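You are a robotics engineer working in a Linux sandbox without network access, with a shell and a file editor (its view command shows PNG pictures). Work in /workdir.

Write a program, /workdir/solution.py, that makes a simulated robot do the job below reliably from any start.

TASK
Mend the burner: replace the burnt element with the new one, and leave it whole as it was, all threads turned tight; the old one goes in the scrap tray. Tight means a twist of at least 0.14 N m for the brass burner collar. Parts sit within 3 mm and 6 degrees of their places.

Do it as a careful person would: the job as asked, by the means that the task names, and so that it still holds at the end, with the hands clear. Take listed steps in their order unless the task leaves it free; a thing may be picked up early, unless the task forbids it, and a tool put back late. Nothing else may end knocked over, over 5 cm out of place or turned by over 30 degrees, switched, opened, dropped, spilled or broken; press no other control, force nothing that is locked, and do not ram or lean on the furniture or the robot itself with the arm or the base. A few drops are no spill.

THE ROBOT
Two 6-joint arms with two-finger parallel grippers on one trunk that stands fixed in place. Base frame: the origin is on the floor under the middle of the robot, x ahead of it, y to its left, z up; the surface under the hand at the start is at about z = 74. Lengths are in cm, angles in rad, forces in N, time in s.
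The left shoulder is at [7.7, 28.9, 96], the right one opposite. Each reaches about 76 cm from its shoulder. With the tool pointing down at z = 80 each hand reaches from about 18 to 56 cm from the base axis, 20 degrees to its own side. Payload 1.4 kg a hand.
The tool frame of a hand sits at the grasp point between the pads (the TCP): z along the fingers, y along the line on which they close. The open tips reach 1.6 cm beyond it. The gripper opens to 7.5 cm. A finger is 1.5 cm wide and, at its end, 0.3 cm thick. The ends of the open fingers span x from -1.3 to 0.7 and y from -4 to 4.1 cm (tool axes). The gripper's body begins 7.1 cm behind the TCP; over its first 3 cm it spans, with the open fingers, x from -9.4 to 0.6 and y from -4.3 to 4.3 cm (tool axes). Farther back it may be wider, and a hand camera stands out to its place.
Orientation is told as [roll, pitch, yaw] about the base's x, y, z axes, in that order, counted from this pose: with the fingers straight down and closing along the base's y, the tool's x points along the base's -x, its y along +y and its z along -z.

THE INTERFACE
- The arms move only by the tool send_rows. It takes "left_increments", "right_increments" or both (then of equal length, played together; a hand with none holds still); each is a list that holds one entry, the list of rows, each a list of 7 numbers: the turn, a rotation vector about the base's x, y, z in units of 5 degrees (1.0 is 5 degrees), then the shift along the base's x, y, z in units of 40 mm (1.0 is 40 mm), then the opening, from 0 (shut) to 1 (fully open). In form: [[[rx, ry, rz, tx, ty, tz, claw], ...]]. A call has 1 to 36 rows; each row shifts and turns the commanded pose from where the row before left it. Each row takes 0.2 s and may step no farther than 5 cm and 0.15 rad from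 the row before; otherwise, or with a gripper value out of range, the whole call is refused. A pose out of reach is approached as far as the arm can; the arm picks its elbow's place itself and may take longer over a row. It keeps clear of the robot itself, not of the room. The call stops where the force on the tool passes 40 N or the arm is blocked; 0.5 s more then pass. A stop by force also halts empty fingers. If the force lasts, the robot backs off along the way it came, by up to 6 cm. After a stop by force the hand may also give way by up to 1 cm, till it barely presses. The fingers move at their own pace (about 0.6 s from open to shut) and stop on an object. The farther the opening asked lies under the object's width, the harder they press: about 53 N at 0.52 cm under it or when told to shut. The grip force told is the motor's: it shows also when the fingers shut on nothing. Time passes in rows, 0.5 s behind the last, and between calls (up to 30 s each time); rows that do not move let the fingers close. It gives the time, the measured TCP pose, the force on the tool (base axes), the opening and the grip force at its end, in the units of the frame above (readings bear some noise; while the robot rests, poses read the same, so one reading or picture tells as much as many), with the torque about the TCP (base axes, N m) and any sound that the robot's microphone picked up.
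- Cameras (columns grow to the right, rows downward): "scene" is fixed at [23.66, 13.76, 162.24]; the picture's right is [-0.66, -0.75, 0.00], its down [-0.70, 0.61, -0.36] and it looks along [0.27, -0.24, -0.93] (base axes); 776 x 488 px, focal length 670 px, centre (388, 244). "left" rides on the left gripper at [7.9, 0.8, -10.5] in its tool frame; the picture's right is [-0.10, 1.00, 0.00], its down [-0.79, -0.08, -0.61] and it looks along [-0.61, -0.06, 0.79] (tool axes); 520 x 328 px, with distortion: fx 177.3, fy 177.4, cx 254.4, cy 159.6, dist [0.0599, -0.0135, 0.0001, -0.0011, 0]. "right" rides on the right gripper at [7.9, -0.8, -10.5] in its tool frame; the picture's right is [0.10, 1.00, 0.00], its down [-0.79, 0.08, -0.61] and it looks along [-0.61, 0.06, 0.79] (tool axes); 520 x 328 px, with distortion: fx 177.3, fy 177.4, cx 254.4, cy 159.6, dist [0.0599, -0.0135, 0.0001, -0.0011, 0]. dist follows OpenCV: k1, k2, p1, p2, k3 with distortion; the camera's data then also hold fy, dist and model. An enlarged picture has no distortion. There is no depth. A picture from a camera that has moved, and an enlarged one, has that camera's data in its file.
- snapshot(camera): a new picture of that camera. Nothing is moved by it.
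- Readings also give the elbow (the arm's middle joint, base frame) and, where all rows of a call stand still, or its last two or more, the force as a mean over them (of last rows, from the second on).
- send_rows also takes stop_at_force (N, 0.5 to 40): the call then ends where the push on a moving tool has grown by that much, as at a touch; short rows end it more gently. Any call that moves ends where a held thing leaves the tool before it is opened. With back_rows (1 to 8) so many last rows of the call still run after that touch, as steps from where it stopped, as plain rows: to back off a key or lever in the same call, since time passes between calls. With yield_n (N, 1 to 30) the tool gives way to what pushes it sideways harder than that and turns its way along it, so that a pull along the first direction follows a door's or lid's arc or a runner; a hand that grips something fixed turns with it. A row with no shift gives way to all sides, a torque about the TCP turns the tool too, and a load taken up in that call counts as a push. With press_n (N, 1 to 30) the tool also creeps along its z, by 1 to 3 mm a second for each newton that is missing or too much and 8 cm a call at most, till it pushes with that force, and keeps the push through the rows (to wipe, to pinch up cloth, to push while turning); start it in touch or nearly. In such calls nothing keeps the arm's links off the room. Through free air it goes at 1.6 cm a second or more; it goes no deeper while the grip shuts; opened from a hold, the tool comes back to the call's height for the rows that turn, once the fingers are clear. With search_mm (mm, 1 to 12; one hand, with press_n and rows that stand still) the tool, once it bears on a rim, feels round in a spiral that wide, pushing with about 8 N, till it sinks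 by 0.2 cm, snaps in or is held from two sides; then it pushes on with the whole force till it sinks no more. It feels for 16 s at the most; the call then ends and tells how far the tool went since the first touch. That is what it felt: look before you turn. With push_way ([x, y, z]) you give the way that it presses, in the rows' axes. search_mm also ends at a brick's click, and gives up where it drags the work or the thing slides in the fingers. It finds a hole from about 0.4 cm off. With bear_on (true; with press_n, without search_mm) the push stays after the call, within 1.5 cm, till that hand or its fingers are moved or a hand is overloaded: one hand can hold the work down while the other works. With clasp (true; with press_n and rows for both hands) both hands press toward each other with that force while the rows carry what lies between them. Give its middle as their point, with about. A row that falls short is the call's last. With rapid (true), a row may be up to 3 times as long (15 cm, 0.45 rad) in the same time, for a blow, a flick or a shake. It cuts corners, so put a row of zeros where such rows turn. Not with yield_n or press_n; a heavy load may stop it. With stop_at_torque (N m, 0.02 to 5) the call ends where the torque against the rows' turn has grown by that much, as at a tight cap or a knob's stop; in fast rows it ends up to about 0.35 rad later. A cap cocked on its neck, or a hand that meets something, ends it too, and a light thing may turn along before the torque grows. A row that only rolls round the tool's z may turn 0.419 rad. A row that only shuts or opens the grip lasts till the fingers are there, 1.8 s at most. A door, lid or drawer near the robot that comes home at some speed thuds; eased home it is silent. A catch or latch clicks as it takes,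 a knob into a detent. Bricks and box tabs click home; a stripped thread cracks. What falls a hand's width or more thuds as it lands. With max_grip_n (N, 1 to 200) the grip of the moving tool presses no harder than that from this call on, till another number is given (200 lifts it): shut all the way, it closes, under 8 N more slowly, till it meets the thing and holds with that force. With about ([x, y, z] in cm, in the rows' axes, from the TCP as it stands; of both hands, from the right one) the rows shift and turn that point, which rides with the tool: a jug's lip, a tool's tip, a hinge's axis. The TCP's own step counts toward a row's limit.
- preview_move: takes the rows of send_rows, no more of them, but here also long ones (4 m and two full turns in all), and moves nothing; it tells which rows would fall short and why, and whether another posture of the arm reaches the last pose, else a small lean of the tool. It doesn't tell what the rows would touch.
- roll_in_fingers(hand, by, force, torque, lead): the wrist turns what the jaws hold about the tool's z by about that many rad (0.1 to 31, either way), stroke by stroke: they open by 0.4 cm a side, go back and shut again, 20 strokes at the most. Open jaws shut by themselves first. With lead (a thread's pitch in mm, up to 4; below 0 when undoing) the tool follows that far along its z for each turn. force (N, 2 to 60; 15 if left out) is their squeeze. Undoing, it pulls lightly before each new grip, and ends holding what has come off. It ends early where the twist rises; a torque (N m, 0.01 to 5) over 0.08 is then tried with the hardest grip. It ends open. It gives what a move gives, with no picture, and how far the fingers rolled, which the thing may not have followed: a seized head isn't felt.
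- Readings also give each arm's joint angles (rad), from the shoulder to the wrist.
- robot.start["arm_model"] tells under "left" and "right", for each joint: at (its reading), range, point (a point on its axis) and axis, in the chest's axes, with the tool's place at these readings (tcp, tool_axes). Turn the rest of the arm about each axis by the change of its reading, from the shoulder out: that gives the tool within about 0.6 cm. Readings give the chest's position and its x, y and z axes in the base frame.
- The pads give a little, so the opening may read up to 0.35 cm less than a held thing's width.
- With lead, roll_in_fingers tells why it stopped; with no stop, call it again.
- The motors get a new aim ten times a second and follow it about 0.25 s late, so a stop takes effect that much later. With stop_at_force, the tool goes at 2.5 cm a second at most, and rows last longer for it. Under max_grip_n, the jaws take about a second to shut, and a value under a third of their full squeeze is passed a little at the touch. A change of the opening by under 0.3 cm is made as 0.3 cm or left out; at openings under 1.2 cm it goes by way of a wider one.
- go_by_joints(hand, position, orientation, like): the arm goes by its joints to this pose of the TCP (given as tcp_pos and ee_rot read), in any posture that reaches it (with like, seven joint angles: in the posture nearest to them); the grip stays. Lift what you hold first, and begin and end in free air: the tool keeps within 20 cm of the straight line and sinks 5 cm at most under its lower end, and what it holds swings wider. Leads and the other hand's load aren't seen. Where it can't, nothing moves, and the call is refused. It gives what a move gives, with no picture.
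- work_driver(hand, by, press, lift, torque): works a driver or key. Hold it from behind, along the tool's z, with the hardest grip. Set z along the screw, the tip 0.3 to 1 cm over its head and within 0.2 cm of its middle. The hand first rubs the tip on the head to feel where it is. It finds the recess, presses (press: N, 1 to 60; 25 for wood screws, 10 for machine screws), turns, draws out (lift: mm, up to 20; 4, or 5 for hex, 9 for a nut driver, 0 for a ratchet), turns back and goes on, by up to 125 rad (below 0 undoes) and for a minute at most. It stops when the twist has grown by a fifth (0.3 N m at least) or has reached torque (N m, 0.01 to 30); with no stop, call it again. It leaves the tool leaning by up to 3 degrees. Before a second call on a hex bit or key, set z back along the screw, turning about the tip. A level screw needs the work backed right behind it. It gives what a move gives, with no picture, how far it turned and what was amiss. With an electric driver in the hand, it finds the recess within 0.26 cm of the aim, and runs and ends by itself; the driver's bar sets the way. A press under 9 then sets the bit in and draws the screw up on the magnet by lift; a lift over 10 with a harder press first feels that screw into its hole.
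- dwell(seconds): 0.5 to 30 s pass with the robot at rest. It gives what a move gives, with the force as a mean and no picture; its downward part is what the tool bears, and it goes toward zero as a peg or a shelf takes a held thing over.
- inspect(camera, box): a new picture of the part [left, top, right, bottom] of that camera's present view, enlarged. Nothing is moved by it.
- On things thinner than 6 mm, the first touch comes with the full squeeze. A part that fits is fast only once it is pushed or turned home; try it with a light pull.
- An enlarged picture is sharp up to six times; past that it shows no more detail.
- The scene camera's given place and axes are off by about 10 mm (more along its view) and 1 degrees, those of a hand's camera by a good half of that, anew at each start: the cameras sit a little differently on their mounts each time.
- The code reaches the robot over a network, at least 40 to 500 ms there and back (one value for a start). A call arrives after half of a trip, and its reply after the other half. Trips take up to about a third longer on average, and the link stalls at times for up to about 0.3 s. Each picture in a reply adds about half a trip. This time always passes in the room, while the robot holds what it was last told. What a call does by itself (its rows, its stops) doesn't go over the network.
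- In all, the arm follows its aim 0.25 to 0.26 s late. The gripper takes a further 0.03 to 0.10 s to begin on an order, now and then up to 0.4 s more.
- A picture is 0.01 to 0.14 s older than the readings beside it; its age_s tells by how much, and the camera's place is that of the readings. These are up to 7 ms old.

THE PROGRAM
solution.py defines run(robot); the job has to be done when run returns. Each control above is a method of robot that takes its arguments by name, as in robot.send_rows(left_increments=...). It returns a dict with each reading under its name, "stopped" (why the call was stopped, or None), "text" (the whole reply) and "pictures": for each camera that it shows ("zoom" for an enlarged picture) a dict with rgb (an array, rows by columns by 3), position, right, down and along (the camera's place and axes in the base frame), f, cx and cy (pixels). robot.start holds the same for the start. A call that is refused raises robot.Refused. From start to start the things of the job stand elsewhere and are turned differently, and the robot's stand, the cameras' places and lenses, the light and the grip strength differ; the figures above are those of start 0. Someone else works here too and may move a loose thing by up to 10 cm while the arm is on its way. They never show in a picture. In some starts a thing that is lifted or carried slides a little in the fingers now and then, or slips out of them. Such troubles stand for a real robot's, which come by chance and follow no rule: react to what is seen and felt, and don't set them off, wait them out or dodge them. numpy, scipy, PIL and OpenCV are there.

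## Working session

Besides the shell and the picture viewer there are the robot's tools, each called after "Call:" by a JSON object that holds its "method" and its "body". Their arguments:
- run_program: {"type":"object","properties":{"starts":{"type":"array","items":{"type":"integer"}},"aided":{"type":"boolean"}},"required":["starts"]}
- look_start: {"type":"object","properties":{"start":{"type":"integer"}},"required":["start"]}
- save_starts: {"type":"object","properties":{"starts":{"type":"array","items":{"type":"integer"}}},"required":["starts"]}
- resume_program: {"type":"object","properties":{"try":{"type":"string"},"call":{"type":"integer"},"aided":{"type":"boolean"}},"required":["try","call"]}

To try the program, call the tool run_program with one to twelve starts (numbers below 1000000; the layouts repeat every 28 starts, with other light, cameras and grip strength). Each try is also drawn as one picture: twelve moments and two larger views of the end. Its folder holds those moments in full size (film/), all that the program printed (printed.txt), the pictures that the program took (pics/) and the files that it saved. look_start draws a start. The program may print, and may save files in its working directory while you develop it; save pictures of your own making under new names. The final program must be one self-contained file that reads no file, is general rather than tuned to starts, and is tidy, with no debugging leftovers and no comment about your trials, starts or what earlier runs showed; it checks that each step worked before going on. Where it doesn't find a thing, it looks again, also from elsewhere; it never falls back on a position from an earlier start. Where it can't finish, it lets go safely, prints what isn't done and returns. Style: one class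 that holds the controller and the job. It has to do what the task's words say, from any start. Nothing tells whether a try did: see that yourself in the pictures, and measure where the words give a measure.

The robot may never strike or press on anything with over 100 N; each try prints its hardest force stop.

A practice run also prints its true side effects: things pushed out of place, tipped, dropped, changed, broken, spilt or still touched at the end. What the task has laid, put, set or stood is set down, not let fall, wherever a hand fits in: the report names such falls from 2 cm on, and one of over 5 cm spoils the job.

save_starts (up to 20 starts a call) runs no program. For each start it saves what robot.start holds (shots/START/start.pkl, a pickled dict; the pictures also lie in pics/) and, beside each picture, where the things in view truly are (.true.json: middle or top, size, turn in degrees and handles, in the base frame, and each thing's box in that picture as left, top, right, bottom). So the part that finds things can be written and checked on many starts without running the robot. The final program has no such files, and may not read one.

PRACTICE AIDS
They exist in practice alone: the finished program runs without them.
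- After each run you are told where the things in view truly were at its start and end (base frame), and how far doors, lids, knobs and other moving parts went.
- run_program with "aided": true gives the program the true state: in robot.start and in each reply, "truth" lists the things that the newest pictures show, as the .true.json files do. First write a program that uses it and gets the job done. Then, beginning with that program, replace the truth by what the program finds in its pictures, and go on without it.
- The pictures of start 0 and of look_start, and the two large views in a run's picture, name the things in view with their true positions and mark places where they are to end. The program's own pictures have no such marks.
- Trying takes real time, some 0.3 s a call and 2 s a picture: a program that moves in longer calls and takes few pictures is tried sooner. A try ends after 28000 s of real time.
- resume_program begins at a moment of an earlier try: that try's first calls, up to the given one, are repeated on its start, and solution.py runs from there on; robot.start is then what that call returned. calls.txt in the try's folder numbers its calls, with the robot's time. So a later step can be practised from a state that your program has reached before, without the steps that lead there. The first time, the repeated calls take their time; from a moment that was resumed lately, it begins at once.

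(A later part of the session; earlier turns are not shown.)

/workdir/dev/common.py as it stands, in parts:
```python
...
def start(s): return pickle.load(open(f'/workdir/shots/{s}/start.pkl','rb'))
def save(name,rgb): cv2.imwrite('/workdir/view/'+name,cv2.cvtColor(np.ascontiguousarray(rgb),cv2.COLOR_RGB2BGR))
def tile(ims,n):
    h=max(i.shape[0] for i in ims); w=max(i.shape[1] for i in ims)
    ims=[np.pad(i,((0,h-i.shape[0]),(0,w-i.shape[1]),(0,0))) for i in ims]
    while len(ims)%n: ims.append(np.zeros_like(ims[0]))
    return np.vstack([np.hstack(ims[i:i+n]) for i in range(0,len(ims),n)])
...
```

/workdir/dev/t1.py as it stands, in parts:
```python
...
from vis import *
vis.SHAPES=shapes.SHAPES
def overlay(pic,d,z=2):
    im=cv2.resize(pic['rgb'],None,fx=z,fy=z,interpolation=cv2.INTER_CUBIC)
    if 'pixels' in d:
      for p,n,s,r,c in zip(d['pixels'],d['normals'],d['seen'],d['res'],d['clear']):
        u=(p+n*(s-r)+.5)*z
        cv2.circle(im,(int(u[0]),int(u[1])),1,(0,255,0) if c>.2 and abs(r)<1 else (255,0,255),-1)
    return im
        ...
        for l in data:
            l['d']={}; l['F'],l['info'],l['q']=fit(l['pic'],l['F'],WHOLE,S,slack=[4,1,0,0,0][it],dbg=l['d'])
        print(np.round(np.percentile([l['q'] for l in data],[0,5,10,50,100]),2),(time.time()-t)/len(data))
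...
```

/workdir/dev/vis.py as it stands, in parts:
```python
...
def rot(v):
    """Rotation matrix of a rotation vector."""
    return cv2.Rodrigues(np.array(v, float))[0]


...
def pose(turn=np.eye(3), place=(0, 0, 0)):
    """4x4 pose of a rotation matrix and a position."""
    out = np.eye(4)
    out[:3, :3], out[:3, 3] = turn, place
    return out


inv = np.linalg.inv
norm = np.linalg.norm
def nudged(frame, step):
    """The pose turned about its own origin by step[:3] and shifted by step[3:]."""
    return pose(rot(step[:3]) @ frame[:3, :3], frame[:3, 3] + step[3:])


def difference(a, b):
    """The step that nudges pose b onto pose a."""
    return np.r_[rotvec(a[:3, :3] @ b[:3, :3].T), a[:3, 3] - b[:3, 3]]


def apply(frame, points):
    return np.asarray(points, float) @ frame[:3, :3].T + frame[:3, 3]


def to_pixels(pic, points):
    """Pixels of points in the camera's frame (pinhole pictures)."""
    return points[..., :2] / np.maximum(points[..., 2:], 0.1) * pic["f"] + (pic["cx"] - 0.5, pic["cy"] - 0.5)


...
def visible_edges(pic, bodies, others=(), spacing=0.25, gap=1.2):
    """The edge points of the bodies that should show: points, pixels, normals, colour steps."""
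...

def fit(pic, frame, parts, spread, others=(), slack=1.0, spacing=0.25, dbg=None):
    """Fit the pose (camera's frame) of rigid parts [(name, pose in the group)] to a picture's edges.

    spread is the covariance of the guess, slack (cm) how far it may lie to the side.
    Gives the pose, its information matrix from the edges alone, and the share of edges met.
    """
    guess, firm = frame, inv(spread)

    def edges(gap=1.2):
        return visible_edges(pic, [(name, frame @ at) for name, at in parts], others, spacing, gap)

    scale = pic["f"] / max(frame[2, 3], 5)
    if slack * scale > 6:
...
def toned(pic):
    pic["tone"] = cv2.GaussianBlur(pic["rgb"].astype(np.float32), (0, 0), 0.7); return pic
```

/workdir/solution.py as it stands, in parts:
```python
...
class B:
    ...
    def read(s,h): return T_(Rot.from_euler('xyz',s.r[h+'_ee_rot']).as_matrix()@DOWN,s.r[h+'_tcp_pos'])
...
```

View /workdir/view/a.png

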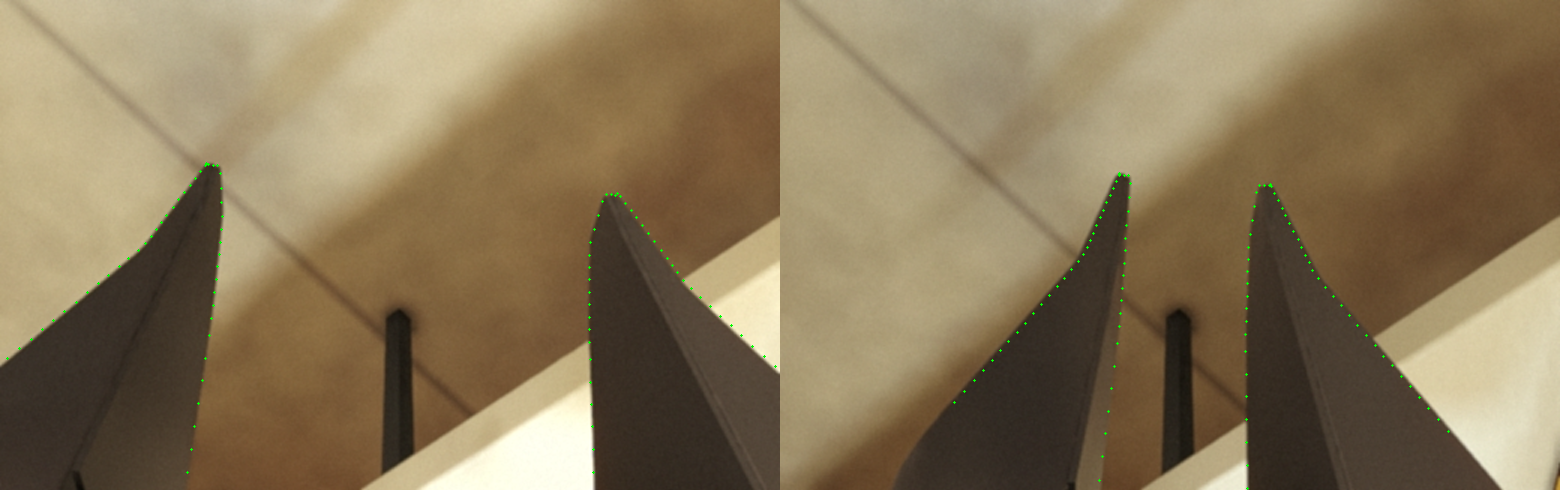

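```bash
cd /workdir/dev; python3 - <<'E'
s=open('vis.py').read()
s=s.replace('''def fit(pic, frame, parts, spread, others=(), slack=1.0, spacing=0.25, dbg=None):''','''def finger_edges(pic, tool, opening):
    """The same for the outline of the camera's own fingers."""
    points, tangents = [], []
    for side, line in zip((1, -1), FINGERS):
        line = (np.array(line) + (0, opening / 2, 0)) * (1, side, 1)
        for a, b in zip(line, line[1:]):
            count = int(np.clip(norm(b - a) / 0.1, 2, 10))
            points.append(a + (np.arange(count)[:, None] + 0.5) / count * (b - a))
            tangents.append(np.tile(side * (a - b), (count, 1)))
    points, tangents = apply(tool, np.vstack(points)), np.vstack(tangents) @ tool[:3, :3].T
    pixels = to_pixels(pic, points)
    along = to_pixels(pic, points + 0.01 * tangents) - pixels
    normals = along[:, ::-1] * (1, -1) / (norm(along, axis=1, keepdims=True) + 1e-9)
    height, width = pic["rgb"].shape[:2]
    keep = (pixels > 3).all(1) & (pixels < (width - 4, height - 4)).all(1)
    return points[keep], pixels[keep], normals[keep], np.tile([110., 105, 85], (keep.sum(), 1)), np.arange(len(keep))[keep]


def part_edges(parts, others=(), spacing=0.25):
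    return lambda pic, frame, gap: visible_edges(pic, [(name, frame @ at) for name, at in parts], others, spacing, gap)


def fit(pic, frame, model, spread, slack=1.0, dbg=None):''')
s=s.replace('''        return visible_edges(pic, [(name, frame @ at) for name, at in parts], others, spacing, gap)

    scale''','''        return model(pic, frame, gap)

    scale''')
open('vis.py','w').write(s)
s=open('t1.py').read().replace("l['F'],WHOLE,S","l['F'],part_edges(WHOLE),S").replace("vis.SHAPES=shapes.SHAPES","vis.SHAPES=shapes.SHAPES; vis.FINGERS=shapes.FINGERS"); open('t1.py','w').write(s)
E
cat > shapes.py <<'E'
WOOD, GOLD, BRASS, COPPER = (50, 26, 22), (105, 68, 22), (120, 80, 20), (125, 50, 18)
SHAPES = {
 "base": [(0,.2,WOOD),(5.51,.2,WOOD),(5.53,.49,WOOD),(5.54,1.31,GOLD),(5.52,1.55,WOOD),(3.04,3.,WOOD),(3.05,3.51,GOLD),(3.65,4.49,WOOD),(3.65,4.99,GOLD),(0,4.99,WOOD)],
 "collar": [(0,0,BRASS),(2.95,0.02,BRASS),(2.98,1.7,BRASS),(2.85,2.1,BRASS),(2.85,3.8,BRASS),(2.95,4.1,BRASS),(2.95,5.1,BRASS),(0,5.1,BRASS)],
 "dome": [(0,0,COPPER),(2.5,0,COPPER),(2.5,.7,COPPER),(2.93,.7,COPPER),(2.78,1.58,COPPER),(2.5,2.17,COPPER),(1.83,2.98,COPPER),(1.05,3.5,COPPER),(.39,3.76,COPPER),(.69,4.17,COPPER),(.69,5.3,COPPER),(.2,5.8,COPPER),(0,5.8,COPPER)],
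}
FINGERS=[[(.7,1.92,-4.5),(.7,1.3,-3),(.7,.62,-1.3),(.7,.2,1.55),(.55,0,1.6),(-.8,0,1.6),(-2.09,0,0),(-4.62,.23,-2.4)]]*2
E
cat > core0.py <<'E'
import pickle,os
DOWN = np.diag([-1.0, 1.0, -1.0])
HANDS = ("left", "right")
def up(z): return pose(place=(0, 0, z))
def spin(a): return pose(rot([0, 0, a]))
def attitude(heading, lean): return rot([0, 0, heading]) @ rot([0, -lean, 0]) @ DOWN
def square_up(m):
    u, _, v = np.linalg.svd(np.array(m, float).T); return u @ v
def twists(axes, pivot):
    return np.block([[axes, np.zeros((3, 3))], [np.cross(pivot, axes.T).T, axes]])
# offsets, sag, gain, play, stand, drift, mount
ARM_SD = np.r_[[.035]*7, .001,.002,.001,.003,.006,.01,.005, [.008]*5,.003,.003, [.0008]*7, [.004]*3,[.1]*3, [.003]*3,[.05]*3, [.01]*3,[.45]*3]
NA=len(ARM_SD)
class Core:
    def __init__(self, robot):
        self.robot = robot; self.log=[]; self.calls=0; self.states={}; self.tr={}
        self.now = dict(robot.start); self.note(robot.start)
        if 'arm_model' not in robot.start or robot.start['clock']>0: return
        self.arms = robot.start["arm_model"]
        self.chest = pose(square_up(robot.start["chest axes"]), robot.start["chest position"])
        self.aim = {h: self.reading(h) for h in HANDS}
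        self.claw = {h: 1.0 for h in HANDS}
        self.lens = {c: {k: v for k, v in p.items() if k != "rgb"} | {"size": p["rgb"].shape[1::-1]} for c, p in robot.start["pictures"].items()}
        self.mount = {h: pose(square_up([[-.1*s, 1, 0], [-.79, -.08*s, -.61], [-.61, -.06*s, .79]]), (7.87, .78*s, -10.47)) for h, s in zip(HANDS, (1, -1))}
        self.slot = {"left": slice(0, NA), "right": slice(NA, 2*NA), "burner": slice(2*NA, 2*NA+6), "part": slice(2*NA+6, 2*NA+12)}
        self.errors = np.zeros(2*NA)
        self.cov = np.diag(np.r_[ARM_SD, ARM_SD, np.ones(12)] ** 2)
        self.place = {"burner": pose(), "part": pose()}
    def resume(self,run,call):
        D=pickle.load(open(f'/workdir/runs/{run}/log.pkl','rb')); self.__dict__.update(pickle.loads(D['states'][call])); self.calls=call
    def note(s,r):
        for o in r.get('truth') or []:
            if 'centre' in o: s.tr[o['name']]=o
    def call(self, name, **k):
        self.states[self.calls]=pickle.dumps({k:v for k,v in self.__dict__.items() if k not in('robot','log','states','now')})
        self.calls+=1
        r = getattr(self.robot, name)(**k); self.note(r)
        if "clock" in r:
            before = {h: self.reading(h) for h in HANDS}
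            self.now = r
            for h in HANDS: self.forget(h, difference(self.reading(h), before[h]))
        return r
    def forget(self, hand, step):
        way = norm(step[3:]) + 15 * norm(step[:3])
        keep = np.ones(len(self.cov)); o = self.slot[hand].start
        keep[o+21:o+28] = np.exp(-way / 0.3); keep[o+34:o+40] = np.exp(-way / 12)
        self.cov *= np.outer(keep, keep)
        i = np.arange(o, o+NA); self.cov[i, i] += (1 - keep[i]**2) * ARM_SD**2
    def reading(self, h): return pose(Rotation.from_euler("xyz", self.now[h+"_ee_rot"]).as_matrix() @ DOWN, self.now[h+"_tcp_pos"])
    def joints(self, h): return np.array(self.now[h+"_joint angles"])
    def chain(self, hand, q):
        m = self.arms[hand]; T = self.chest; axes, pivots = [], []
        for a, p, angle in zip(np.array(m["axis"]), np.array(m["point"]), q - m["at"]):
            axes.append(T[:3, :3] @ a); pivots.append(apply(T, p))
            r = rot(a * angle); T = T @ pose(r, p - r @ p)
        return np.array(axes), np.array(pivots), T @ pose(square_up(m["tool_axes"]), m["tcp"])
    def solve(self, hand, target, q=None):
        q = self.joints(hand) if q is None else q
        lo, hi = np.array(self.arms[hand]["range"]).T; W = np.array([20, 20, 20, 1, 1, 1])
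        for _ in range(40):
            axes, pivots, T = self.chain(hand, q)
            e = difference(target, T) * W
            if norm(e) < 0.02: return q, True
            J = np.r_[axes.T, np.cross(axes, T[:3, 3] - pivots).T] * W[:, None]
            d = np.linalg.solve(J.T @ J + 0.5 * np.eye(7), J.T @ e)
            q = np.clip(q + d * min(1, 0.4 / abs(d).max()), lo, hi)
        return q, False
    def true_tool(self, hand, q, read):
        x = self.errors[self.slot[hand]]
        axes, pv, _ = self.chain(hand, q)
        masses = [((pv[1]+pv[3])/2, 1.2, 1), ((pv[3]+pv[4])/2, 1., 3), ((pv[4]+pv[5])/2, .45, 4), (pv[6], .4, 5), ((pv[6]*2+read[:3, 3])/3, .8, 6)]
        load = sum((np.arange(7) <= j) * (np.cross(c - pv, [0, 0, -.098*m]) * axes).sum(1) for c, m, j in masses)
        factors = np.array([np.ones(7), load, q - self.arms[hand]["at"], np.ones(7)])
        T = read
        for a, p, d in zip(axes[::-1], pv[::-1], (factors * x[:28].reshape(4, 7)).sum(0)[::-1]):
            r = rot(a * d); T = pose(r, p - r @ p) @ T
        r = rot(x[28:31]); T = nudged(pose(r, pv[0] - r @ pv[0] + x[31:34]) @ T, x[34:40])
        J = np.c_[np.tile(np.r_[axes.T, np.cross(pv, axes).T], 4) * factors.ravel(), twists(np.eye(3), pv[0]), twists(np.eye(3), T[:3, 3])]
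        return T, J
    def tool(self, h): return self.true_tool(h, self.joints(h), self.reading(h))[0]
    def true_mount(self, h): return nudged(self.mount[h], self.errors[self.slot[h]][40:])
    def camera(self, h): return self.tool(h) @ self.true_mount(h)
    def expected(self, hand, what):
        T, J = self.true_tool(hand, self.joints(hand), self.reading(hand))
        C = T @ self.true_mount(hand)
        W = T if what == "fingers" else self.place[what]
        H = np.zeros((6, len(self.cov)))
        H[:, self.slot[hand]] = -np.c_[J * (what != "fingers"), twists(T[:3, :3], C[:3, 3])]
        H[3:] += np.cross(H[:3].T, W[:3, 3]).T
        if what != "fingers": H[:, self.slot[what]] = np.eye(6)
        return inv(C) @ W, np.kron(np.eye(2), C[:3, :3].T) @ H
    def correct(self, step):
        self.errors += step[:2*NA]
        for k in self.place: self.place[k] = nudged(self.place[k], step[self.slot[k]])
    def assume(self, what, frame, across, turn, height=0.03, tilt=0.002):
        s = self.slot[what]; self.place[what] = frame
        self.cov[s] = 0; self.cov[:, s] = 0
        self.cov[s, s] = np.diag([tilt, tilt, turn, across, across, height]) ** 2
    def doubt(self, what, across, turn):
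        s = self.slot[what]; self.cov[s, s] += np.diag([0, 0, turn, across, across, 0]) ** 2
    def sight(self, hand, pic, what, model, need=0.5):
        guess, H = self.expected(hand, what)
        S = H @ self.cov @ H.T + np.diag([.001]*3+[.01]*3)**2
        d={}
        seen, info, share = fit(pic, guess, model, S, slack=min(3 * np.sqrt(S[3, 3] + S[4, 4]), 5) + 0.2, dbg=d)
        e=difference(seen,guess); self.log[-1].setdefault('fits',[]).append(d|dict(what=what,F=seen,share=share))
        print('   sight',self.calls,what,'%.2f'%share,np.degrees(e[:3]).round(1),e[3:].round(2))
        if share < need: return False
        gain = self.cov @ H.T @ inv(S)
        for _ in range(2): self.correct(gain @ difference(seen, self.expected(hand, what)[0]))
        self.cov -= self.cov @ H.T @ np.linalg.solve(info @ S + np.eye(6), info) @ H @ self.cov
        self.cov = (self.cov + self.cov.T) / 2
        return True
    def shoot(self, cam, point, half, tag=''):
        lens = self.lens[cam]; size = np.array(lens["size"])
        C = self.camera(cam) if cam in HANDS else pose(square_up([lens["right"], lens["down"], lens["along"]]), lens["position"])
        x = apply(inv(C), point); flat = x[:2] / x[2]
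        k = lens.get("dist", (0, 0)); r2 = flat @ flat
        middle = flat * (1 + k[0]*r2 + k[1]*r2*r2) * lens["f"] + (lens["cx"], lens["cy"])
        span = size * np.clip(half / x[2] * lens["f"] / size[1], 1/12, .498)
        middle = np.clip(middle, span, size - span)
        r = self.call("inspect", camera=cam, box=[int(v) for v in (*(middle - span), *(middle + span))])
        pic = r["pictures"]["zoom"]
        if cam in HANDS:
            hidden = np.zeros(pic["rgb"].shape[:2], np.uint8)
            for side in (1, -1):
                pts = (np.array([(.7,0,1.6),(.7,.3,1.6),(-.8,0,1.6),(.7,2.7,-6),(.7,0,-6),(-5,0,-2.4),(-8,0,-6)]) + (0, self.now[cam+"_opening"]/2, 0)) * (1, side, 1)
                cv2.fillConvexPoly(hidden, cv2.convexHull(to_pixels(pic, apply(inv(self.true_mount(cam)), pts)).astype(np.int32)), 1)
            cv2.fillConvexPoly(hidden, cv2.convexHull(to_pixels(pic, apply(inv(self.true_mount(cam)), [(x,y,z) for x in(.7,-9) for y in(-5,5) for z in(-5.8,-13)])).astype(np.int32)), 1)
            n = int(pic["f"] * .012) * 2 + 3
            pic["hidden"] = cv2.dilate(hidden, np.ones((n, n), np.uint8)) > 0
        self.log.append(dict(tag=tag,hand=cam,pic=dict(pic),C=C,call=self.calls,truth=r.get('truth'),r={k:v for k,v in self.now.items() if k not in('pictures','text')},tool=self.tool(cam) if cam in HANDS else None))
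        return toned(pic)
    def play(self, hand, goals, step=2.5, turn=0.12, rest=0, **k):
        rows = []; C = self.aim[hand]
        for G in goals:
            d = difference(G, C); n = max(1, int(np.ceil(max(norm(d[3:]) / step, norm(d[:3]) / turn)))); C = G
            rows += [[*(np.degrees(d[:3]) / 5 / n), *(d[3:] / 4 / n), self.claw[hand]]] * n
        rows += [[0] * 6 + [self.claw[hand]]] * rest
        for i in range(0, len(rows), 36):
            r = self.call("send_rows", **{hand + "_increments": [np.array(rows[i:i+36], float).tolist()]}, **k)
            if r["stopped"]:
                self.aim[hand] = self.reading(hand); self.show(hand, 'STOP'); return False
        self.aim[hand] = C
        return True
    def as_read(self, hand, target):
        goal, q = target, None
        for _ in range(2):
            q, ok = self.solve(hand, goal, q)
            goal = goal @ inv(self.true_tool(hand, q, goal)[0]) @ target
        if not ok: print('UNREACHABLE', q)
        return goal
    def move(self, hand, target, exact=0, **k):
        if not self.play(hand, [self.as_read(hand, target)], rest=1, **k): return False
        for _ in range(exact):
            e = difference(target, self.tool(hand))
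            if norm(e[3:]) < 0.07 and norm(e[:3]) < 0.012: break
            self.play(hand, [nudged(self.aim[hand], e * .8)], rest=1)
        return True
    def fingers(self, hand, width, **k):
        self.claw[hand] = float(np.clip(width / 7.5, 0, 1)); return self.play(hand, [], rest=2, **k)
    def show(s,h,tag=''):
        r=s.now; print(tag,s.calls,r['clock'],h[0],s.tool(h)[:3,3].round(2),'lag',(s.aim[h][:3,3]-r[h+'_tcp_pos']).round(2),'F',r.get(h+'_mean force',r[h+'_ft_force']),'M',r[h+'_moment'],'op',r[h+'_opening'],r[h+'_grip_force'],r['stopped'] or '',[l for l in r['text'].split('\n') if not l.startswith(('clock','left_','right_','chest','left joints','right joints'))] or '')
    def T(s,*names):
        for n,o in s.tr.items():
            if any(k in n for k in names): print('  TRUE',n,o['centre'],o.get('size'),o.get('yaw'),o.get('tilt'),o.get('foot_top_z'))
    def dump(s):
        s.states[s.calls]=pickle.dumps({k:v for k,v in s.__dict__.items() if k not in('robot','log','states','now')})
        pickle.dump(dict(log=s.log,states=s.states,tr=s.tr),open('log.pkl','wb'))
    def bearing(s,h,p): return np.arctan2(p[1]-(30 if h=='left' else -30),p[0]-6)
WHOLE=[('base',up(0)),('collar',up(5.2)),('dome',up(9.6))]
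def run(robot):
    b=Core(robot)
    try: job(b)
    finally: b.dump()
E
cat > e4.py <<'E'
def calib(b,h,views):
    c=b.place['burner'][:3,3].copy(); az=b.bearing(h,c)
    for i,(dy,lean,back,z) in enumerate(views):
        u=np.array([np.cos(az),np.sin(az),0])
        b.claw[h]=[1,.6,.25,.8,1,1,1][i]
        b.move(h,pose(attitude(az+dy,lean),c-u*back+[0,0,z]))
        b.sight(h,b.shoot(h,b.tool(h)[:3,3],4.5,'fingers'),'fingers',lambda p,f,g:finger_edges(p,f,b.now[h+'_opening']))
        b.sight(h,b.shoot(h,c+[0,0,6],10),'burner',part_edges(WHOLE))
    print(b.errors[b.slot[h]][40:].round(3),b.place['burner'][:3,3])
def job(b):
    o=b.tr['incense burner']; b.assume('burner',pose(rot([0,0,np.radians(o['yaw'])]),[*o['centre'][:2],74]),.03,.005)
    h='right'; c=b.place['burner'][:3,3].copy(); az=b.bearing(h,c); u=np.array([np.cos(az),np.sin(az),0])
    b.move('right',pose(attitude(0,.3),[30,-32,100]))
    calib(b,'left',[(0,.6,9,18),(-.6,.6,9,17),(.6,.6,9,17),(0,.9,11,11),(0,.6,12,18)])
    b.move('left',pose(attitude(0,.3),[28,22,100]))
    calib(b,h,[(0,.3,2,20),(-1.,.3,0,19),(1.,.3,0,19),(0,.7,7,17),(0,.35,0,18.5)])
    b.fingers(h,4)
    b.move(h,pose(attitude(az,.35),c+[0,0,15.4]),exact=2)
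    b.sight(h,b.shoot(h,c+[0,0,10],8),'burner',part_edges(WHOLE))
    b.move(h,pose(attitude(az,.35),c+[0,0,15.4]),exact=2); b.show(h)
    b.fingers(h,0,max_grip_n=25); b.show(h,'grip'); b.shoot(h,c+[0,0,12],6); b.T('dome','burner')
    b.move(h,pose(attitude(az,.35),c+[0,0,16.4]),step=.3); b.show(h,'lift'); b.shoot(h,c+[0,0,12],6); b.T('dome','burner')
    b.move(h,pose(attitude(az,.35),c+[0,0,19.4])); b.show(h,'lift'); b.shoot('scene',c+[0,0,12],8,'v'); b.T('dome','burner','dish','ring')
    p=np.array([35,-25,74]); a2=b.bearing(h,p)
    b.move(h,pose(attitude(a2,.35),p+[0,0,19.4]))
    b.move(h,pose(attitude(a2,.35),p+[0,0,6.6]),exact=1); b.shoot(h,p+[0,0,3],5,'v'); b.T('dome')
    for i in range(7):
        b.play(h,[up(-.2)@b.aim[h]],rest=3); b.show(h,'down')
    b.shoot(h,p+[0,0,3],5); b.T('dome')
    b.fingers(h,7.5);b.show(h,'open')
    b.move(h,pose(attitude(a2,.35),p+[0,0,10])); b.shoot(h,p+[0,0,3],5,'dome'); b.T('dome')
    b.move(h,pose(attitude(a2,.35),p+[0,0,16]))
    b.move(h,pose(attitude(az,0),c+[0,0,15])+0*up(0)); b.shoot(h,c+[0,0,8],6,'v');b.shoot('scene',c+[0,0,9],4,'v')
    b.T('dome','burn','dish','ring'); print(list(b.tr))
E
cat > mk.sh <<'E'
cd /workdir/dev; cat vis.py shapes.py core0.py "$@" > ../solution.py
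E
cat > sh.py <<'E'
from t1 import *
run,sel=sys.argv[1],sys.argv[2]; n=int(sys.argv[3]) if len(sys.argv)>3 else 3
import glob
L=pickle.load(open(glob.glob(f'/workdir/runs/{run}*/log.pkl')[0],'rb'))['log']
if sel[0].isdigit(): ids=[int(x) for x in sel.split(',')]; L=[l for l in L if l['call'] in ids]
else: L=[l for l in L if l['tag'] in sel.split(',')]
ims=[]
for l in L:
    z=(1560/n)/l['pic']['rgb'].shape[1]; im=overlay(l['pic'],{},z)
    for d in l.get('fits',[]):
        o=overlay(l['pic'],d,z); m=(o!=overlay(l['pic'],{},z)).any(2); im[m]=o[m]
    if l['hand']!='scene': im=np.ascontiguousarray(im[::-1,::-1])
    cv2.putText(im,'%d %s %s'%(l['call'],l['hand'][0],l['tag']),(5,18),0,.6,(0,255,255),2); ims.append(im)
save('a.png',tile(ims,min(n,len(ims))))
E
sh mk.sh e4.py
```

```text
(no output)
```

Call:
{"method": "run_program", "body": {"starts": [3], "aided": true}}

```text
start 3: the program ran to its end; ended at 100 s after 65 calls; force stops 0; side effects: none; picture: runs/008_start3/film.png
truly, at the start (base frame, cm): incense burner middle [41.1, -12.4, 77.1], turned -110.0 degrees; new element middle [31.1, -42.3, 75.2], turned -106.0 degrees; pierced copper dome middle [41.1, -12.4, 86.5], turned -110.0 degrees; brass burner collar middle [41.1, -12.4, 81.7], turned -110.0 degrees; scrap tray top [37.3, 8.0, 74.4], turned -90.0 degrees; scrap tray middle [37.3, 8.0, 75.1], turned -90.0 degrees; spares block middle [37.3, -36.5, 74.8], turned -90.0 degrees; leaflet middle [60.7, -27.6, 87.3], turned -88.0 degrees; kohl pencil box middle [45.3, 27.5, 74.8], turned -93.0 degrees; pink mailer right inner wall middle [33.1, 35.1, 74.1], turned to 0.0 degrees (shut 90.0, open 0.0); pink mailer right wall top middle [33.1, 38.5, 74.1], turned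 to 0.0 degrees (shut 90.0, open 0.0); nose pin box middle [52.5, 30.0, 74.9], turned -86.0 degrees
truly, at the end (base frame, cm): incense burner middle [41.1, -12.4, 77.1], turned -110.0 degrees; new element middle [31.1, -42.3, 75.2], turned -106.0 degrees; steel incense dish middle [41.1, -12.4, 82.4], turned -110.0 degrees; pierced copper dome middle [35.0, -25.1, 76.9], turned -127.0 degrees; brass burner collar middle [41.1, -12.4, 81.7], turned -110.0 degrees; scrap tray top [37.3, 8.0, 74.4], turned -90.0 degrees; leaflet middle [60.7, -27.6, 87.3], turned -88.0 degrees; scrap tray middle [37.3, 8.0, 75.1], turned -90.0 degrees; spares block middle [37.3, -36.5, 74.8], turned -90.0 degrees; pink mailer right inner wall middle [33.1, 35.1, 74.1], turned to 0.0 degrees (shut 90.0, open 0.0); kohl pencil box middle [45.3, 27.5, 74.8], turned -93.0 degrees; pink mailer right wall top middle [33.1, 38.5, 74.1], turned to 0.0 degrees (shut 90.0, open 0.0); pink mailer right outer wall middle [33.1, 42.0, 74.1], turned to -0.0 degrees (shut 90.0, open 0.0); pink mailer right front ear middle [24.4, 43.0, 74.1], turned to -0.0 degrees (shut 90.0, open 0.0); nose pin box middle [52.5, 30.0, 74.9], turned -86.0 degrees; pink mailer right back ear middle [41.7, 43.0, 74.1], turned to 0.0 degrees (shut 90.0, open 0.0)
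truly, parts that move: pink mailer right inner wall turns from 90 (shut) to 0 (open) degrees: 0 at the start, 0 to 0 on the way, 0 at the end; pink mailer right wall top turns from 90 (shut) to 0 (open) degrees: 0 at the start, 0 to 0 on the way, 0 at the end; pink mailer right outer wall turns from 90 (shut) to 0 (open) degrees: -0 at the start, -0 to -0 on the way, -0 at the end; pink mailer right front ear turns from 90 (shut) to 0 (open) degrees: -0 at the start, -0 to -0 on the way, -0 at the end; pink mailer right back ear turns from 90 (shut) to 0 (open) degrees: 0 at the start, 0 to 0 on the way, 0 at the end; pink mailer right lid wing turns from 90 (shut) to 0 (open) degrees: 0 at the start, 0 to 0 on the way, 0 at the end
2.4, 81.7] [5.9, 5.9, 5.1] -110.0 0 [79.2, 84.3]
lift 45 68.6 r [ 40.84 -12.46  92.75] lag [0.26 0.06 0.65] F [0.0, -0.3, -1.4] M [0.01, 0.0, 0.03] op 1.26 23.4  
  TRUE incense burner [41.1, -12.4, 77.1] [11.0, 11.0, 6.2] -110.0 0 [74.0, 80.2]
  TRUE pierced copper dome [40.8, -12.6, 89.8] [5.8, 5.8, 5.8] -110.0 1 [86.9, 92.8]
  TRUE brass burner collar [41.1, -12.4, 81.7] [5.9, 5.9, 5.1] -110.0 0 [79.2, 84.3]
  TRUE steel incense dish [41.1, -12.4, 82.4] [4.7, 4.6, 1.5] -110.0 0 [81.6, 83.1]
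  TRUE pierced copper dome [34.9, -25.1, 77.6] [5.8, 5.8, 5.8] -127.0 0 [74.7, 80.5]
down 51 78.0 r [ 35.01 -24.93  80.4 ] lag [ 0.19 -0.14  0.08] F [-0.48, -0.17, 0.64] M [-0.02, 0.04, -0.05] op 1.26 23.4  
down 52 79.9 r [ 34.93 -24.95  80.1 ] lag [ 0.27 -0.12  0.18] F [-0.09, 0.16, 0.0] M [-0.03, 0.03, -0.01] op 1.26 23.3  
down 53 81.7 r [ 34.95 -24.94  79.94] lag [ 0.25 -0.13  0.14] F [-0.26, 0.11, 0.36] M [-0.02, 0.0, 0.01] op 1.26 22.2  
down 54 83.5 r [ 35.03 -24.92  79.78] lag [ 0.17 -0.15  0.11] F [-0.72, -0.27, 0.62] M [-0.07, 0.01, -0.02] op 1.26 22.9  
down 55 85.3 r [ 35.03 -24.96  79.77] lag [ 0.16 -0.11 -0.08] F [-0.15, 0.77, 2.45] M [-0.07, 0.09, -0.06] op 1.26 22.7  
down 56 87.1 r [ 35.03 -24.93  79.75] lag [ 0.16 -0.14 -0.26] F [-1.71, 0.5, 5.46] M [-0.01, 0.08, 0.02] op 1.26 23.5  
down 57 88.8 r [ 35.05 -24.93  79.74] lag [ 0.15 -0.14 -0.45] F [-2.34, -0.69, 8.31] M [0.03, 0.04, 0.0] op 1.26 23.1  
  TRUE pierced copper dome [35.0, -25.1, 76.9] [5.8, 5.8, 5.8] -127.0 0 [74.0, 79.8]
open 59 91.8 r [ 34.98 -24.95  79.77] lag [ 0.21 -0.12 -0.48] F [-1.4, 0.05, 0.35] M [-0.01, 0.02, -0.01] op 7.51 0.1  
  TRUE pierced copper dome [35.0, -25.1, 76.9] [5.8, 5.8, 5.8] -127.0 0 [74.0, 79.8]
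  TRUE incense burner [41.1, -12.4, 77.1] [11.0, 11.0, 6.2] -110.0 0 [74.0, 80.2]
  TRUE pierced copper dome [35.0, -25.1, 76.9] [5.8, 5.8, 5.8] -127.0 0 [74.0, 79.8]
  TRUE brass burner collar [41.1, -12.4, 81.7] [5.9, 5.9, 5.1] -110.0 0 [79.2, 84.3]
  TRUE steel incense dish [41.1, -12.4, 82.4] [4.7, 4.6, 1.5] -110.0 0 [81.6, 83.1]
['incense burner', 'new element', 'pierced copper dome', 'brass burner collar', 'scrap tray', 'spares block', 'leaflet', 'kohl pencil box', 'pink mailer right inner wall', 'pink mailer right wall top', 'nose pin box', 'gold stone bangle', 'white stone bangle', 'velvet roll', 'red stone bangle', 'pink mailer right outer wall', 'pink mailer right front ear', 'pink mailer right back ear', 'pink mailer right lid wing', 'steel incense dish']
```

```bash
cd /workdir/dev; cat ../runs/008*/printed.txt | cut -c1-200; python3 sh.py 008 v,dome 3
```

```text
   sight 3 fingers 0.76 [-0.1 -0.2 -0.2] [-0.15 -0.21 -0.34]
   sight 4 burner 0.76 [ 2.1 -1.4  0.2] [ 0.43 -1.03 -0.43]
   sight 6 fingers 0.83 [-0.4 -0.2  0.1] [ 0.01 -0.02  0.01]
   sight 7 burner 0.78 [ 0.2 -0.1 -0.1] [-0.11 -0.   -0.02]
   sight 9 fingers 0.64 [ 0.   0.1 -0. ] [-0.01 -0.01 -0.  ]
   sight 10 burner 0.89 [-0.4  0.  -0. ] [0.1  0.26 0.11]
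   sight 12 fingers 0.84 [-0. -0.  0.] [ 0.    0.   -0.01]
   sight 13 burner 0.90 [-0.1  0.1 -0.2] [-0.05  0.05  0.18]
   sight 15 fingers 0.82 [0. 0. 0.] [ 0.    0.01 -0.  ]
   sight 16 burner 0.83 [ 0.1 -0.1  0.1] [-0.06 -0.2  -0.  ]
[-0.009  0.004 -0.005 -0.446 -0.024  0.088] [ 41.10670243 -12.40204634  74.0002247 ]
   sight 19 fingers 0.85 [-0.2  0.1  0.1] [ 0.02 -0.1  -0.94]
   sight 20 burner 0.71 [ 1.5 -1.5  0.5] [-0.42 -0.48 -0.24]
   sight 22 fingers 0.93 [-0.4  0.1 -0.1] [-0.01 -0.01  0.  ]
   sight 23 burner 0.82 [-0.   0.2  0.2] [0.11 0.13 0.  ]
   sight 25 fingers 0.57 [-0.  -0.1  0. ] [ 0.01 -0.   -0.  ]
   sight 26 burner 0.77 [0.4 0.  0. ] [ 0.11 -0.08 -0.16]
   sight 28 fingers 0.82 [-0.  0.  0.] [-0.01  0.   -0.01]
   sight 29 burner 0.74 [-0.  -0.1  0.3] [ 0.05 -0.18  0.18]
   sight 31 fingers 0.80 [-0. -0. -0.] [-0.    0.01 -0.01]
   sight 32 burner 0.73 [ 0.1  0.1 -0. ] [ 0.07 -0.03 -0.06]
[ 0.003  0.002 -0.    -0.697  0.07   0.669] [ 41.11526075 -12.40154766  73.99758749]
   sight 37 burner 0.75 [ 0.1 -0.1 -0. ] [-0.1  -0.   -0.02]
 40 60.9 r [ 41.21 -12.32  89.5 ] lag [ 0.13 -0.14  0.1 ] F [0.1, -0.1, 0.7] M [-0.02, 0.02, 0.0] op 3.96 0.1  
grip 41 63.7 r [ 41.17 -12.4   89.36] lag [ 0.17 -0.06  0.24] F [0.5, 0.46, -0.08] M [0.01, 0.01, 0.05] op 1.29 19.0  
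  TRUE incense burner [41.1, -12.4, 77.1] [11.0, 11.0, 6.2] -110.0 0 [74.0, 80.2]
  TRUE pierced copper dome [41.1, -12.4, 86.5] [5.8, 5.8, 5.8] -110.0 0 [83.6, 89.4]
  TRUE brass burner collar [41.1, -12.4, 81.7] [5.9, 5.9, 5.1] -110.0 0 [79.2, 84.3]
lift 43 66.2 r [ 41.03 -12.34  89.73] lag [ 0.07 -0.06  0.67] F [0.9, 0.2, -2.0] M [0.02, -0.02, 0.02] op 1.26 22.9  
  TRUE incense burner [41.1, -12.4, 77.1] [11.0, 11.0, 6.2] -110.0 0 [74.0, 80.2]
  TRUE pierced copper dome [41.0, -12.5, 86.8] [5.8, 5.8, 5.8] -110.0 0 [83.9, 89.7]
  TRUE brass burner collar [41.1, -12.4, 81.7] [5.9, 5.9, 5.1] -110.0 0 [79.2, 84.3]
lift 45 68.6 r [ 40.84 -12.46  92.75] lag [0.26 0.06 0.65] F [0.0, -0.3, -1.4] M [0.01, 0.0, 0.03] op 1.26 23.4  
  TRUE incense burner [41.1, -12.4, 77.1] [11.0, 11.0, 6.2] -110.0 0 [74.0, 80.2]
  TRUE pierced copper dome [40.8, -12.6, 89.8] [5.8, 5.8, 5.8] -110.0 1 [86.9, 92.8]
  TRUE brass burner collar [41.1, -12.4, 81.7] [5.9, 5.9, 5.1] -110.0 0 [79.2, 84.3]
  TRUE steel incense dish [41.1, -12.4, 82.4] [4.7, 4.6, 1.5] -110.0 0 [81.6, 83.1]
  TRUE pierced copper dome [34.9, -25.1, 77.6] [5.8, 5.8, 5.8] -127.0 0 [74.7, 80.5]
down 51 78.0 r [ 35.01 -24.93  80.4 ] lag [ 0.19 -0.14  0.08] F [-0.48, -0.17, 0.64] M [-0.02, 0.04, -0.05] op 1.26 23.4  
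down 52 79.9 r [ 34.93 -24.95  80.1 ] lag [ 0.27 -0.12  0.18] F [-0.09, 0.16, 0.0] M [-0.03, 0.03, -0.01] op 1.26 23.3  
down 53 81.7 r [ 34.95 -24.94  79.94] lag [ 0.25 -0.13  0.14] F [-0.26, 0.11, 0.36] M [-0.02, 0.0, 0.01] op 1.26 22.2  
down 54 83.5 r [ 35.03 -24.92  79.78] lag [ 0.17 -0.15  0.11] F [-0.72, -0.27, 0.62] M [-0.07, 0.01, -0.02] op 1.26 22.9  
down 55 85.3 r [ 35.03 -24.96  79.77] lag [ 0.16 -0.11 -0.08] F [-0.15, 0.77, 2.45] M [-0.07, 0.09, -0.06] op 1.26 22.7  
down 56 87.1 r [ 35.03 -24.93  79.75] lag [ 0.16 -0.14 -0.26] F [-1.71, 0.5, 5.46] M [-0.01, 0.08, 0.02] op 1.26 23.5  
down 57 88.8 r [ 35.05 -24.93  79.74] lag [ 0.15 -0.14 -0.45] F [-2.34, -0.69, 8.31] M [0.03, 0.04, 0.0] op 1.26 23.1  
  TRUE pierced copper dome [35.0, -25.1, 76.9] [5.8, 5.8, 5.8] -127.0 0 [74.0, 79.8]
open 59 91.8 r [ 34.98 -24.95  79.77] lag [ 0.21 -0.12 -0.48] F [-1.4, 0.05, 0.35] M [-0.01, 0.02, -0.01] op 7.51 0.1  
  TRUE pierced copper dome [35.0, -25.1, 76.9] [5.8, 5.8, 5.8] -127.0 0 [74.0, 79.8]
  TRUE incense burner [41.1, -12.4, 77.1] [11.0, 11.0, 6.2] -110.0 0 [74.0, 80.2]
  TRUE pierced copper dome [35.0, -25.1, 76.9] [5.8, 5.8, 5.8] -127.0 0 [74.0, 79.8]
  TRUE brass burner collar [41.1, -12.4, 81.7] [5.9, 5.9, 5.1] -110.0 0 [79.2, 84.3]
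  TRUE steel incense dish [41.1, -12.4, 82.4] [4.7, 4.6, 1.5] -110.0 0 [81.6, 83.1]
['incense burner', 'new element', 'pierced copper dome', 'brass burner collar', 'scrap tray', 'spares block', 'leaflet', 'kohl pencil box', 'pink mailer right inner wall', 'pink mailer right wall top'
```

View /workdir/view/a.png

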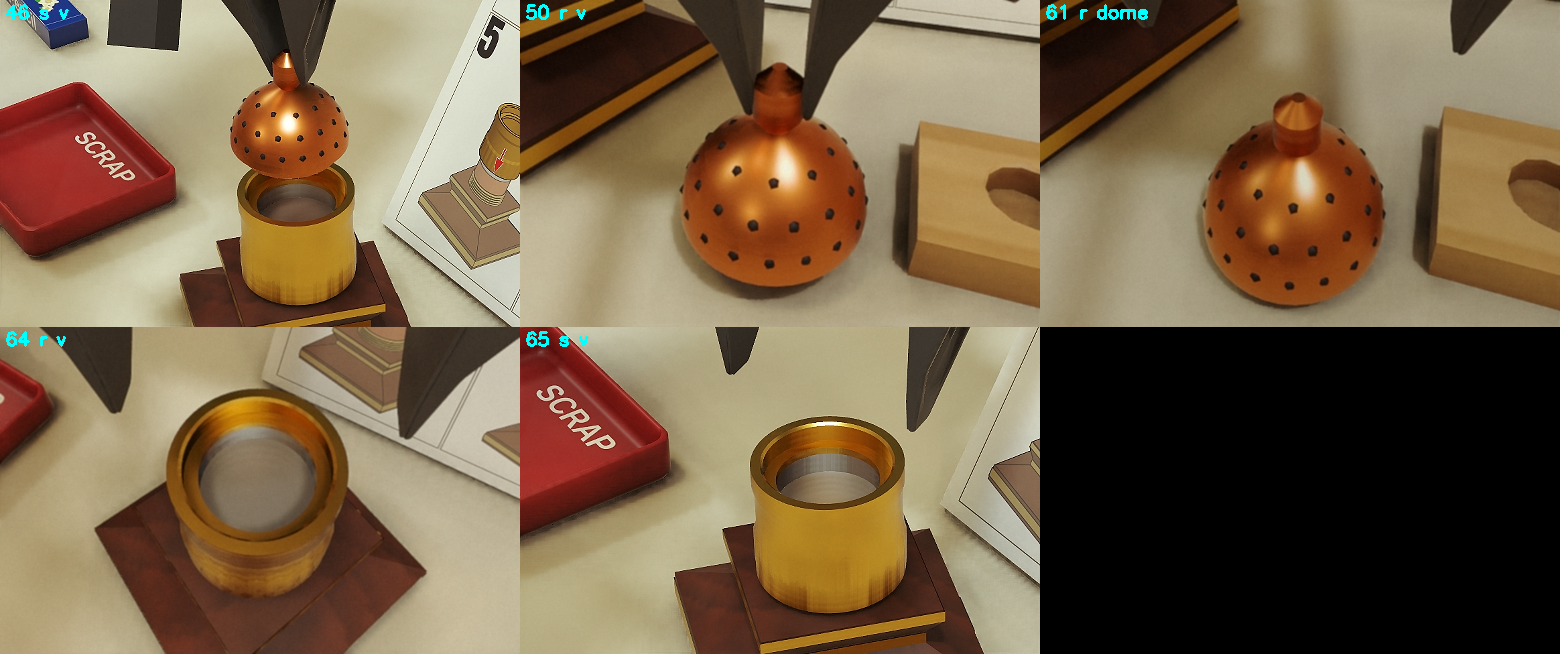

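```bash
cd /workdir/dev; cat >> core0.py <<'E'
import builtins
def print(*a):
    with open('out.txt','a') as f: builtins.print(*a,file=f)
def brief(b,*names): print('     T',*['%s %s y%d t%d |'%(n.split()[-1] if 'element' not in n else n[:3],o['centre'],o['yaw'],o['tilt']) for n,o in b.tr.items() if any(k in n for k in names)])
E
cat > e5.py <<'E'
def job(b):
    b.resume('008_start3',65)
    h='right'; c=b.place['burner'][:3,3].copy(); az=b.bearing(h,c)
    P=lambda a,z,lean=.25: pose(attitude(az+a,lean),c+[0,0,z])
    b.move(h,P(-.7,14))
    b.move(h,P(-.7,9.),exact=2); b.show(h)
    b.fingers(h,0,max_grip_n=30); b.show(h,'grip'); b.shoot(h,c+[0,0,6],7,'v'); brief(b,'burner')
    for a in np.arange(-.6,.71,.1):
        b.play(h,[b.as_read(h,P(a,9.))],turn=.05,rest=2); b.show(h,'%.1f'%a); b.shoot(h,c+[0,0,6],7); brief(b,'burner')
        if abs(b.tr['incense burner']['yaw']+110)>12: break
E
sh mk.sh e5.py
```

```text
(no output)
```

Call:
{"method": "resume_program", "body": {"try": "008_start3", "call": 65, "aided": true}}

```text
start 3: the program ran to its end; ended at 147 s after 34 calls; force stops 0; side effects: ib collar is still touched; picture: runs/009_start3/film.png
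truly, at the start (base frame, cm): incense burner middle [41.1, -12.4, 77.1], turned -110.0 degrees; new element middle [31.1, -42.3, 75.2], turned -106.0 degrees; pierced copper dome middle [41.1, -12.4, 86.5], turned -110.0 degrees; brass burner collar middle [41.1, -12.4, 81.7], turned -110.0 degrees; scrap tray top [37.3, 8.0, 74.4], turned -90.0 degrees; scrap tray middle [37.3, 8.0, 75.1], turned -90.0 degrees; spares block middle [37.3, -36.5, 74.8], turned -90.0 degrees; leaflet middle [60.7, -27.6, 87.3], turned -88.0 degrees; kohl pencil box middle [45.3, 27.5, 74.8], turned -93.0 degrees; pink mailer right inner wall middle [33.1, 35.1, 74.1], turned to 0.0 degrees (shut 90.0, open 0.0); pink mailer right wall top middle [33.1, 38.5, 74.1], turned to 0.0 degrees (shut 90.0, open 0.0); nose pin box middle [52.5, 30.0, 74.9], turned -86.0 degrees
truly, at the end (base frame, cm): incense burner middle [41.1, -12.4, 77.1], turned -110.0 degrees; new element middle [31.1, -42.3, 75.2], turned -106.0 degrees; steel incense dish middle [41.1, -12.4, 82.4], turned -110.0 degrees; pierced copper dome middle [35.0, -25.1, 76.9], turned -127.0 degrees; brass burner collar middle [41.1, -12.4, 81.8], turned -35.0 degrees; scrap tray top [37.3, 8.0, 74.4], turned -90.0 degrees; scrap tray middle [37.3, 8.0, 75.1], turned -90.0 degrees; leaflet middle [60.7, -27.6, 87.3], turned -88.0 degrees; spares block middle [37.3, -36.5, 74.8], turned -90.0 degrees; pink mailer right inner wall middle [33.1, 35.1, 74.1], turned to 0.0 degrees (shut 90.0, open 0.0); kohl pencil box middle [45.3, 27.5, 74.8], turned -93.0 degrees; pink mailer right wall top middle [33.1, 38.5, 74.1], turned to 0.0 degrees (shut 90.0, open 0.0); pink mailer right outer wall middle [33.1, 42.0, 74.1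], turned to -0.0 degrees (shut 90.0, open 0.0); pink mailer right front ear middle [24.4, 43.0, 74.1], turned to -0.0 degrees (shut 90.0, open 0.0); nose pin box middle [52.5, 30.0, 74.9], turned -86.0 degrees; pink mailer right back ear middle [41.7, 43.0, 74.1], turned to 0.0 degrees (shut 90.0, open 0.0)
truly, parts that move: pink mailer right inner wall turns from 90 (shut) to 0 (open) degrees: 0 at the start, 0 to 0 on the way, 0 at the end; pink mailer right wall top turns from 90 (shut) to 0 (open) degrees: 0 at the start, 0 to 0 on the way, 0 at the end; pink mailer right outer wall turns from 90 (shut) to 0 (open) degrees: -0 at the start, -0 to -0 on the way, -0 at the end; pink mailer right front ear turns from 90 (shut) to 0 (open) degrees: -0 at the start, -0 to -0 on the way, -0 at the end; pink mailer right back ear turns from 90 (shut) to 0 (open) degrees: 0 at the start, 0 to 0 on the way, 0 at the end; pink mailer right lid wing turns from 90 (shut) to 0 (open) degrees: 0 at the start, 0 to 0 on the way, 0 at the end
```

```bash
cd /workdir/dev; cat ../runs/009*/out.txt | cut -c1-200
```

```text
 69 107.2 r [ 41.   -12.46  82.97] lag [ 0.35  0.03 -0.03] F [-0.6, -1.7, 0.9] M [0.03, 0.04, -0.02] op 7.51 0.2  
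grip 70 109.4 r [ 41.11 -12.43  82.87] lag [0.24 0.   0.07] F [-0.79, 0.43, -0.2] M [-0.26, 0.06, 0.02] op 5.81 29.6  
     T burner [41.1, -12.4, 77.1] y-110 t0 | collar [41.1, -12.4, 81.7] y-110 t0 |
-0.6 72 111.9 r [ 41.16 -12.32  82.87] lag [-0.05 -0.08  0.13] F [3.87, 2.65, 0.28] M [-0.3, 0.2, -0.19] op 5.77 26.5  
     T burner [41.1, -12.4, 77.1] y-110 t0 | collar [41.1, -12.4, 81.7] y-110 t0 |
-0.5 74 114.5 r [ 41.17 -12.32  82.87] lag [-0.06 -0.09  0.13] F [-0.72, 0.27, 0.14] M [0.09, -0.08, -0.2] op 5.77 25.9  
     T burner [41.1, -12.4, 77.1] y-110 t0 | collar [41.1, -12.4, 81.7] y-105 t0 |
-0.4 76 117.1 r [ 41.17 -12.23  82.86] lag [-0.06 -0.17  0.14] F [0.65, 0.66, 0.11] M [0.15, -0.07, -0.19] op 5.77 26.1  
     T burner [41.1, -12.4, 77.1] y-110 t0 | collar [41.1, -12.4, 81.7] y-99 t0 |
-0.3 78 119.6 r [ 41.17 -12.22  82.86] lag [-0.06 -0.18  0.14] F [0.76, 0.76, -0.32] M [-0.01, -0.08, -0.14] op 5.77 26.4  
     T burner [41.1, -12.4, 77.1] y-110 t0 | collar [41.1, -12.4, 81.7] y-93 t0 |
-0.2 80 122.1 r [ 41.18 -12.24  82.87] lag [-0.07 -0.16  0.13] F [0.96, 0.53, 0.11] M [0.13, -0.08, -0.07] op 5.77 25.9  
     T burner [41.1, -12.4, 77.1] y-110 t0 | collar [41.1, -12.4, 81.7] y-87 t0 |
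-0.1 82 124.6 r [ 41.16 -12.2   82.88] lag [-0.05 -0.21  0.12] F [0.21, 0.56, 0.21] M [-0.02, -0.08, -0.05] op 5.77 26.6  
     T burner [41.1, -12.4, 77.1] y-110 t0 | collar [41.1, -12.4, 81.8] y-80 t0 |
-0.0 84 127.1 r [ 41.15 -12.2   82.89] lag [-0.04 -0.2   0.11] F [-0.76, -0.18, -0.26] M [0.0, 0.0, -0.06] op 5.77 26.3  
     T burner [41.1, -12.4, 77.1] y-110 t0 | collar [41.1, -12.4, 81.8] y-75 t0 |
0.1 86 129.8 r [ 41.15 -12.21  82.89] lag [-0.03 -0.2   0.11] F [0.67, 0.27, 1.89] M [-0.01, 0.11, -0.05] op 5.77 26.3  
     T burner [41.1, -12.4, 77.1] y-110 t0 | collar [41.1, -12.4, 81.8] y-69 t0 |
0.2 88 132.6 r [ 41.16 -12.22  82.9 ] lag [-0.04 -0.19  0.1 ] F [0.42, 0.88, 1.15] M [-0.08, -0.02, -0.05] op 5.77 26.3  
     T burner [41.1, -12.4, 77.1] y-110 t0 | collar [41.1, -12.4, 81.8] y-63 t0 |
0.3 90 135.3 r [ 41.15 -12.22  82.89] lag [-0.03 -0.19  0.11] F [-1.48, 0.19, 1.3] M [-0.12, 0.06, -0.01] op 5.77 25.9  
     T burner [41.1, -12.4, 77.1] y-110 t0 | collar [41.1, -12.4, 81.8] y-58 t0 |
0.4 92 138.0 r [ 41.12 -12.2   82.92] lag [-0.   -0.21  0.09] F [0.12, 0.1, 0.22] M [-0.04, 0.13, 0.0] op 5.77 25.9  
     T burner [41.1, -12.4, 77.1] y-110 t0 | collar [41.1, -12.4, 81.8] y-52 t0 |
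0.5 94 140.7 r [ 41.12 -12.24  82.89] lag [-0.01 -0.17  0.11] F [-0.74, 0.02, 0.1] M [0.01, 0.07, -0.06] op 5.77 26.0  
     T burner [41.1, -12.4, 77.1] y-110 t0 | collar [41.1, -12.4, 81.8] y-46 t0 |
0.6 96 143.4 r [ 41.1  -12.14  82.92] lag [ 0.01 -0.26  0.08] F [0.44, 0.57, 0.96] M [0.01, 0.22, -0.05] op 5.77 26.0  
     T burner [41.1, -12.4, 77.1] y-110 t0 | collar [41.1, -12.4, 81.8] y-41 t0 |
0.7 98 146.2 r [ 41.08 -12.13  82.93] lag [ 0.03 -0.28  0.07] F [1.52, 0.13, 0.66] M [0.12, 0.38, -0.08] op 5.77 25.8  
     T burner [41.1, -12.4, 77.1] y-110 t0 | collar [41.1, -12.4, 81.8] y-35 t0 |
```

```bash
cd /workdir/dev; cat > e6.py <<'E'
def job(b):
    b.resume('009_start3',99)
    h='right'; c=b.place['burner'][:3,3].copy(); az=b.bearing(h,c)
    P=lambda a,z,lean=.25: pose(attitude(az+a,lean),c+[0,0,z])
    z=9.
    for k in range(20):
        b.fingers(h,7.2)
        b.play(h,[b.as_read(h,P(a,z)) for a in np.linspace(.6,-.8,8)],turn=.14,rest=1)
        b.fingers(h,0)
        b.play(h,[b.as_read(h,P(a,z)) for a in np.linspace(-.6,.8,8)],turn=.11,rest=1)
        z0=b.tool(h)[2,3]
        b.play(h,[up(.5)@b.aim[h]],rest=3); b.show(h,'pull %d dz %.2f'%(k,b.tool(h)[2,3]-z0)); b.shoot(h,c+[0,0,6],7,'pull'); brief(b,'burner')
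        if b.tool(h)[2,3]-z0>.25 or b.tr['brass burner collar']['centre'][2]>82.8: break
        b.play(h,[up(-.5)@b.aim[h]],rest=1); z+=.07
    for i in range(4):
        b.play(h,[up(.5)@b.aim[h]],rest=3); b.show(h,'pull'); b.shoot(h,c+[0,0,6],7,'pull'); brief(b,'burner')
E
sh mk.sh e6.py
```

```text
(no output)
```

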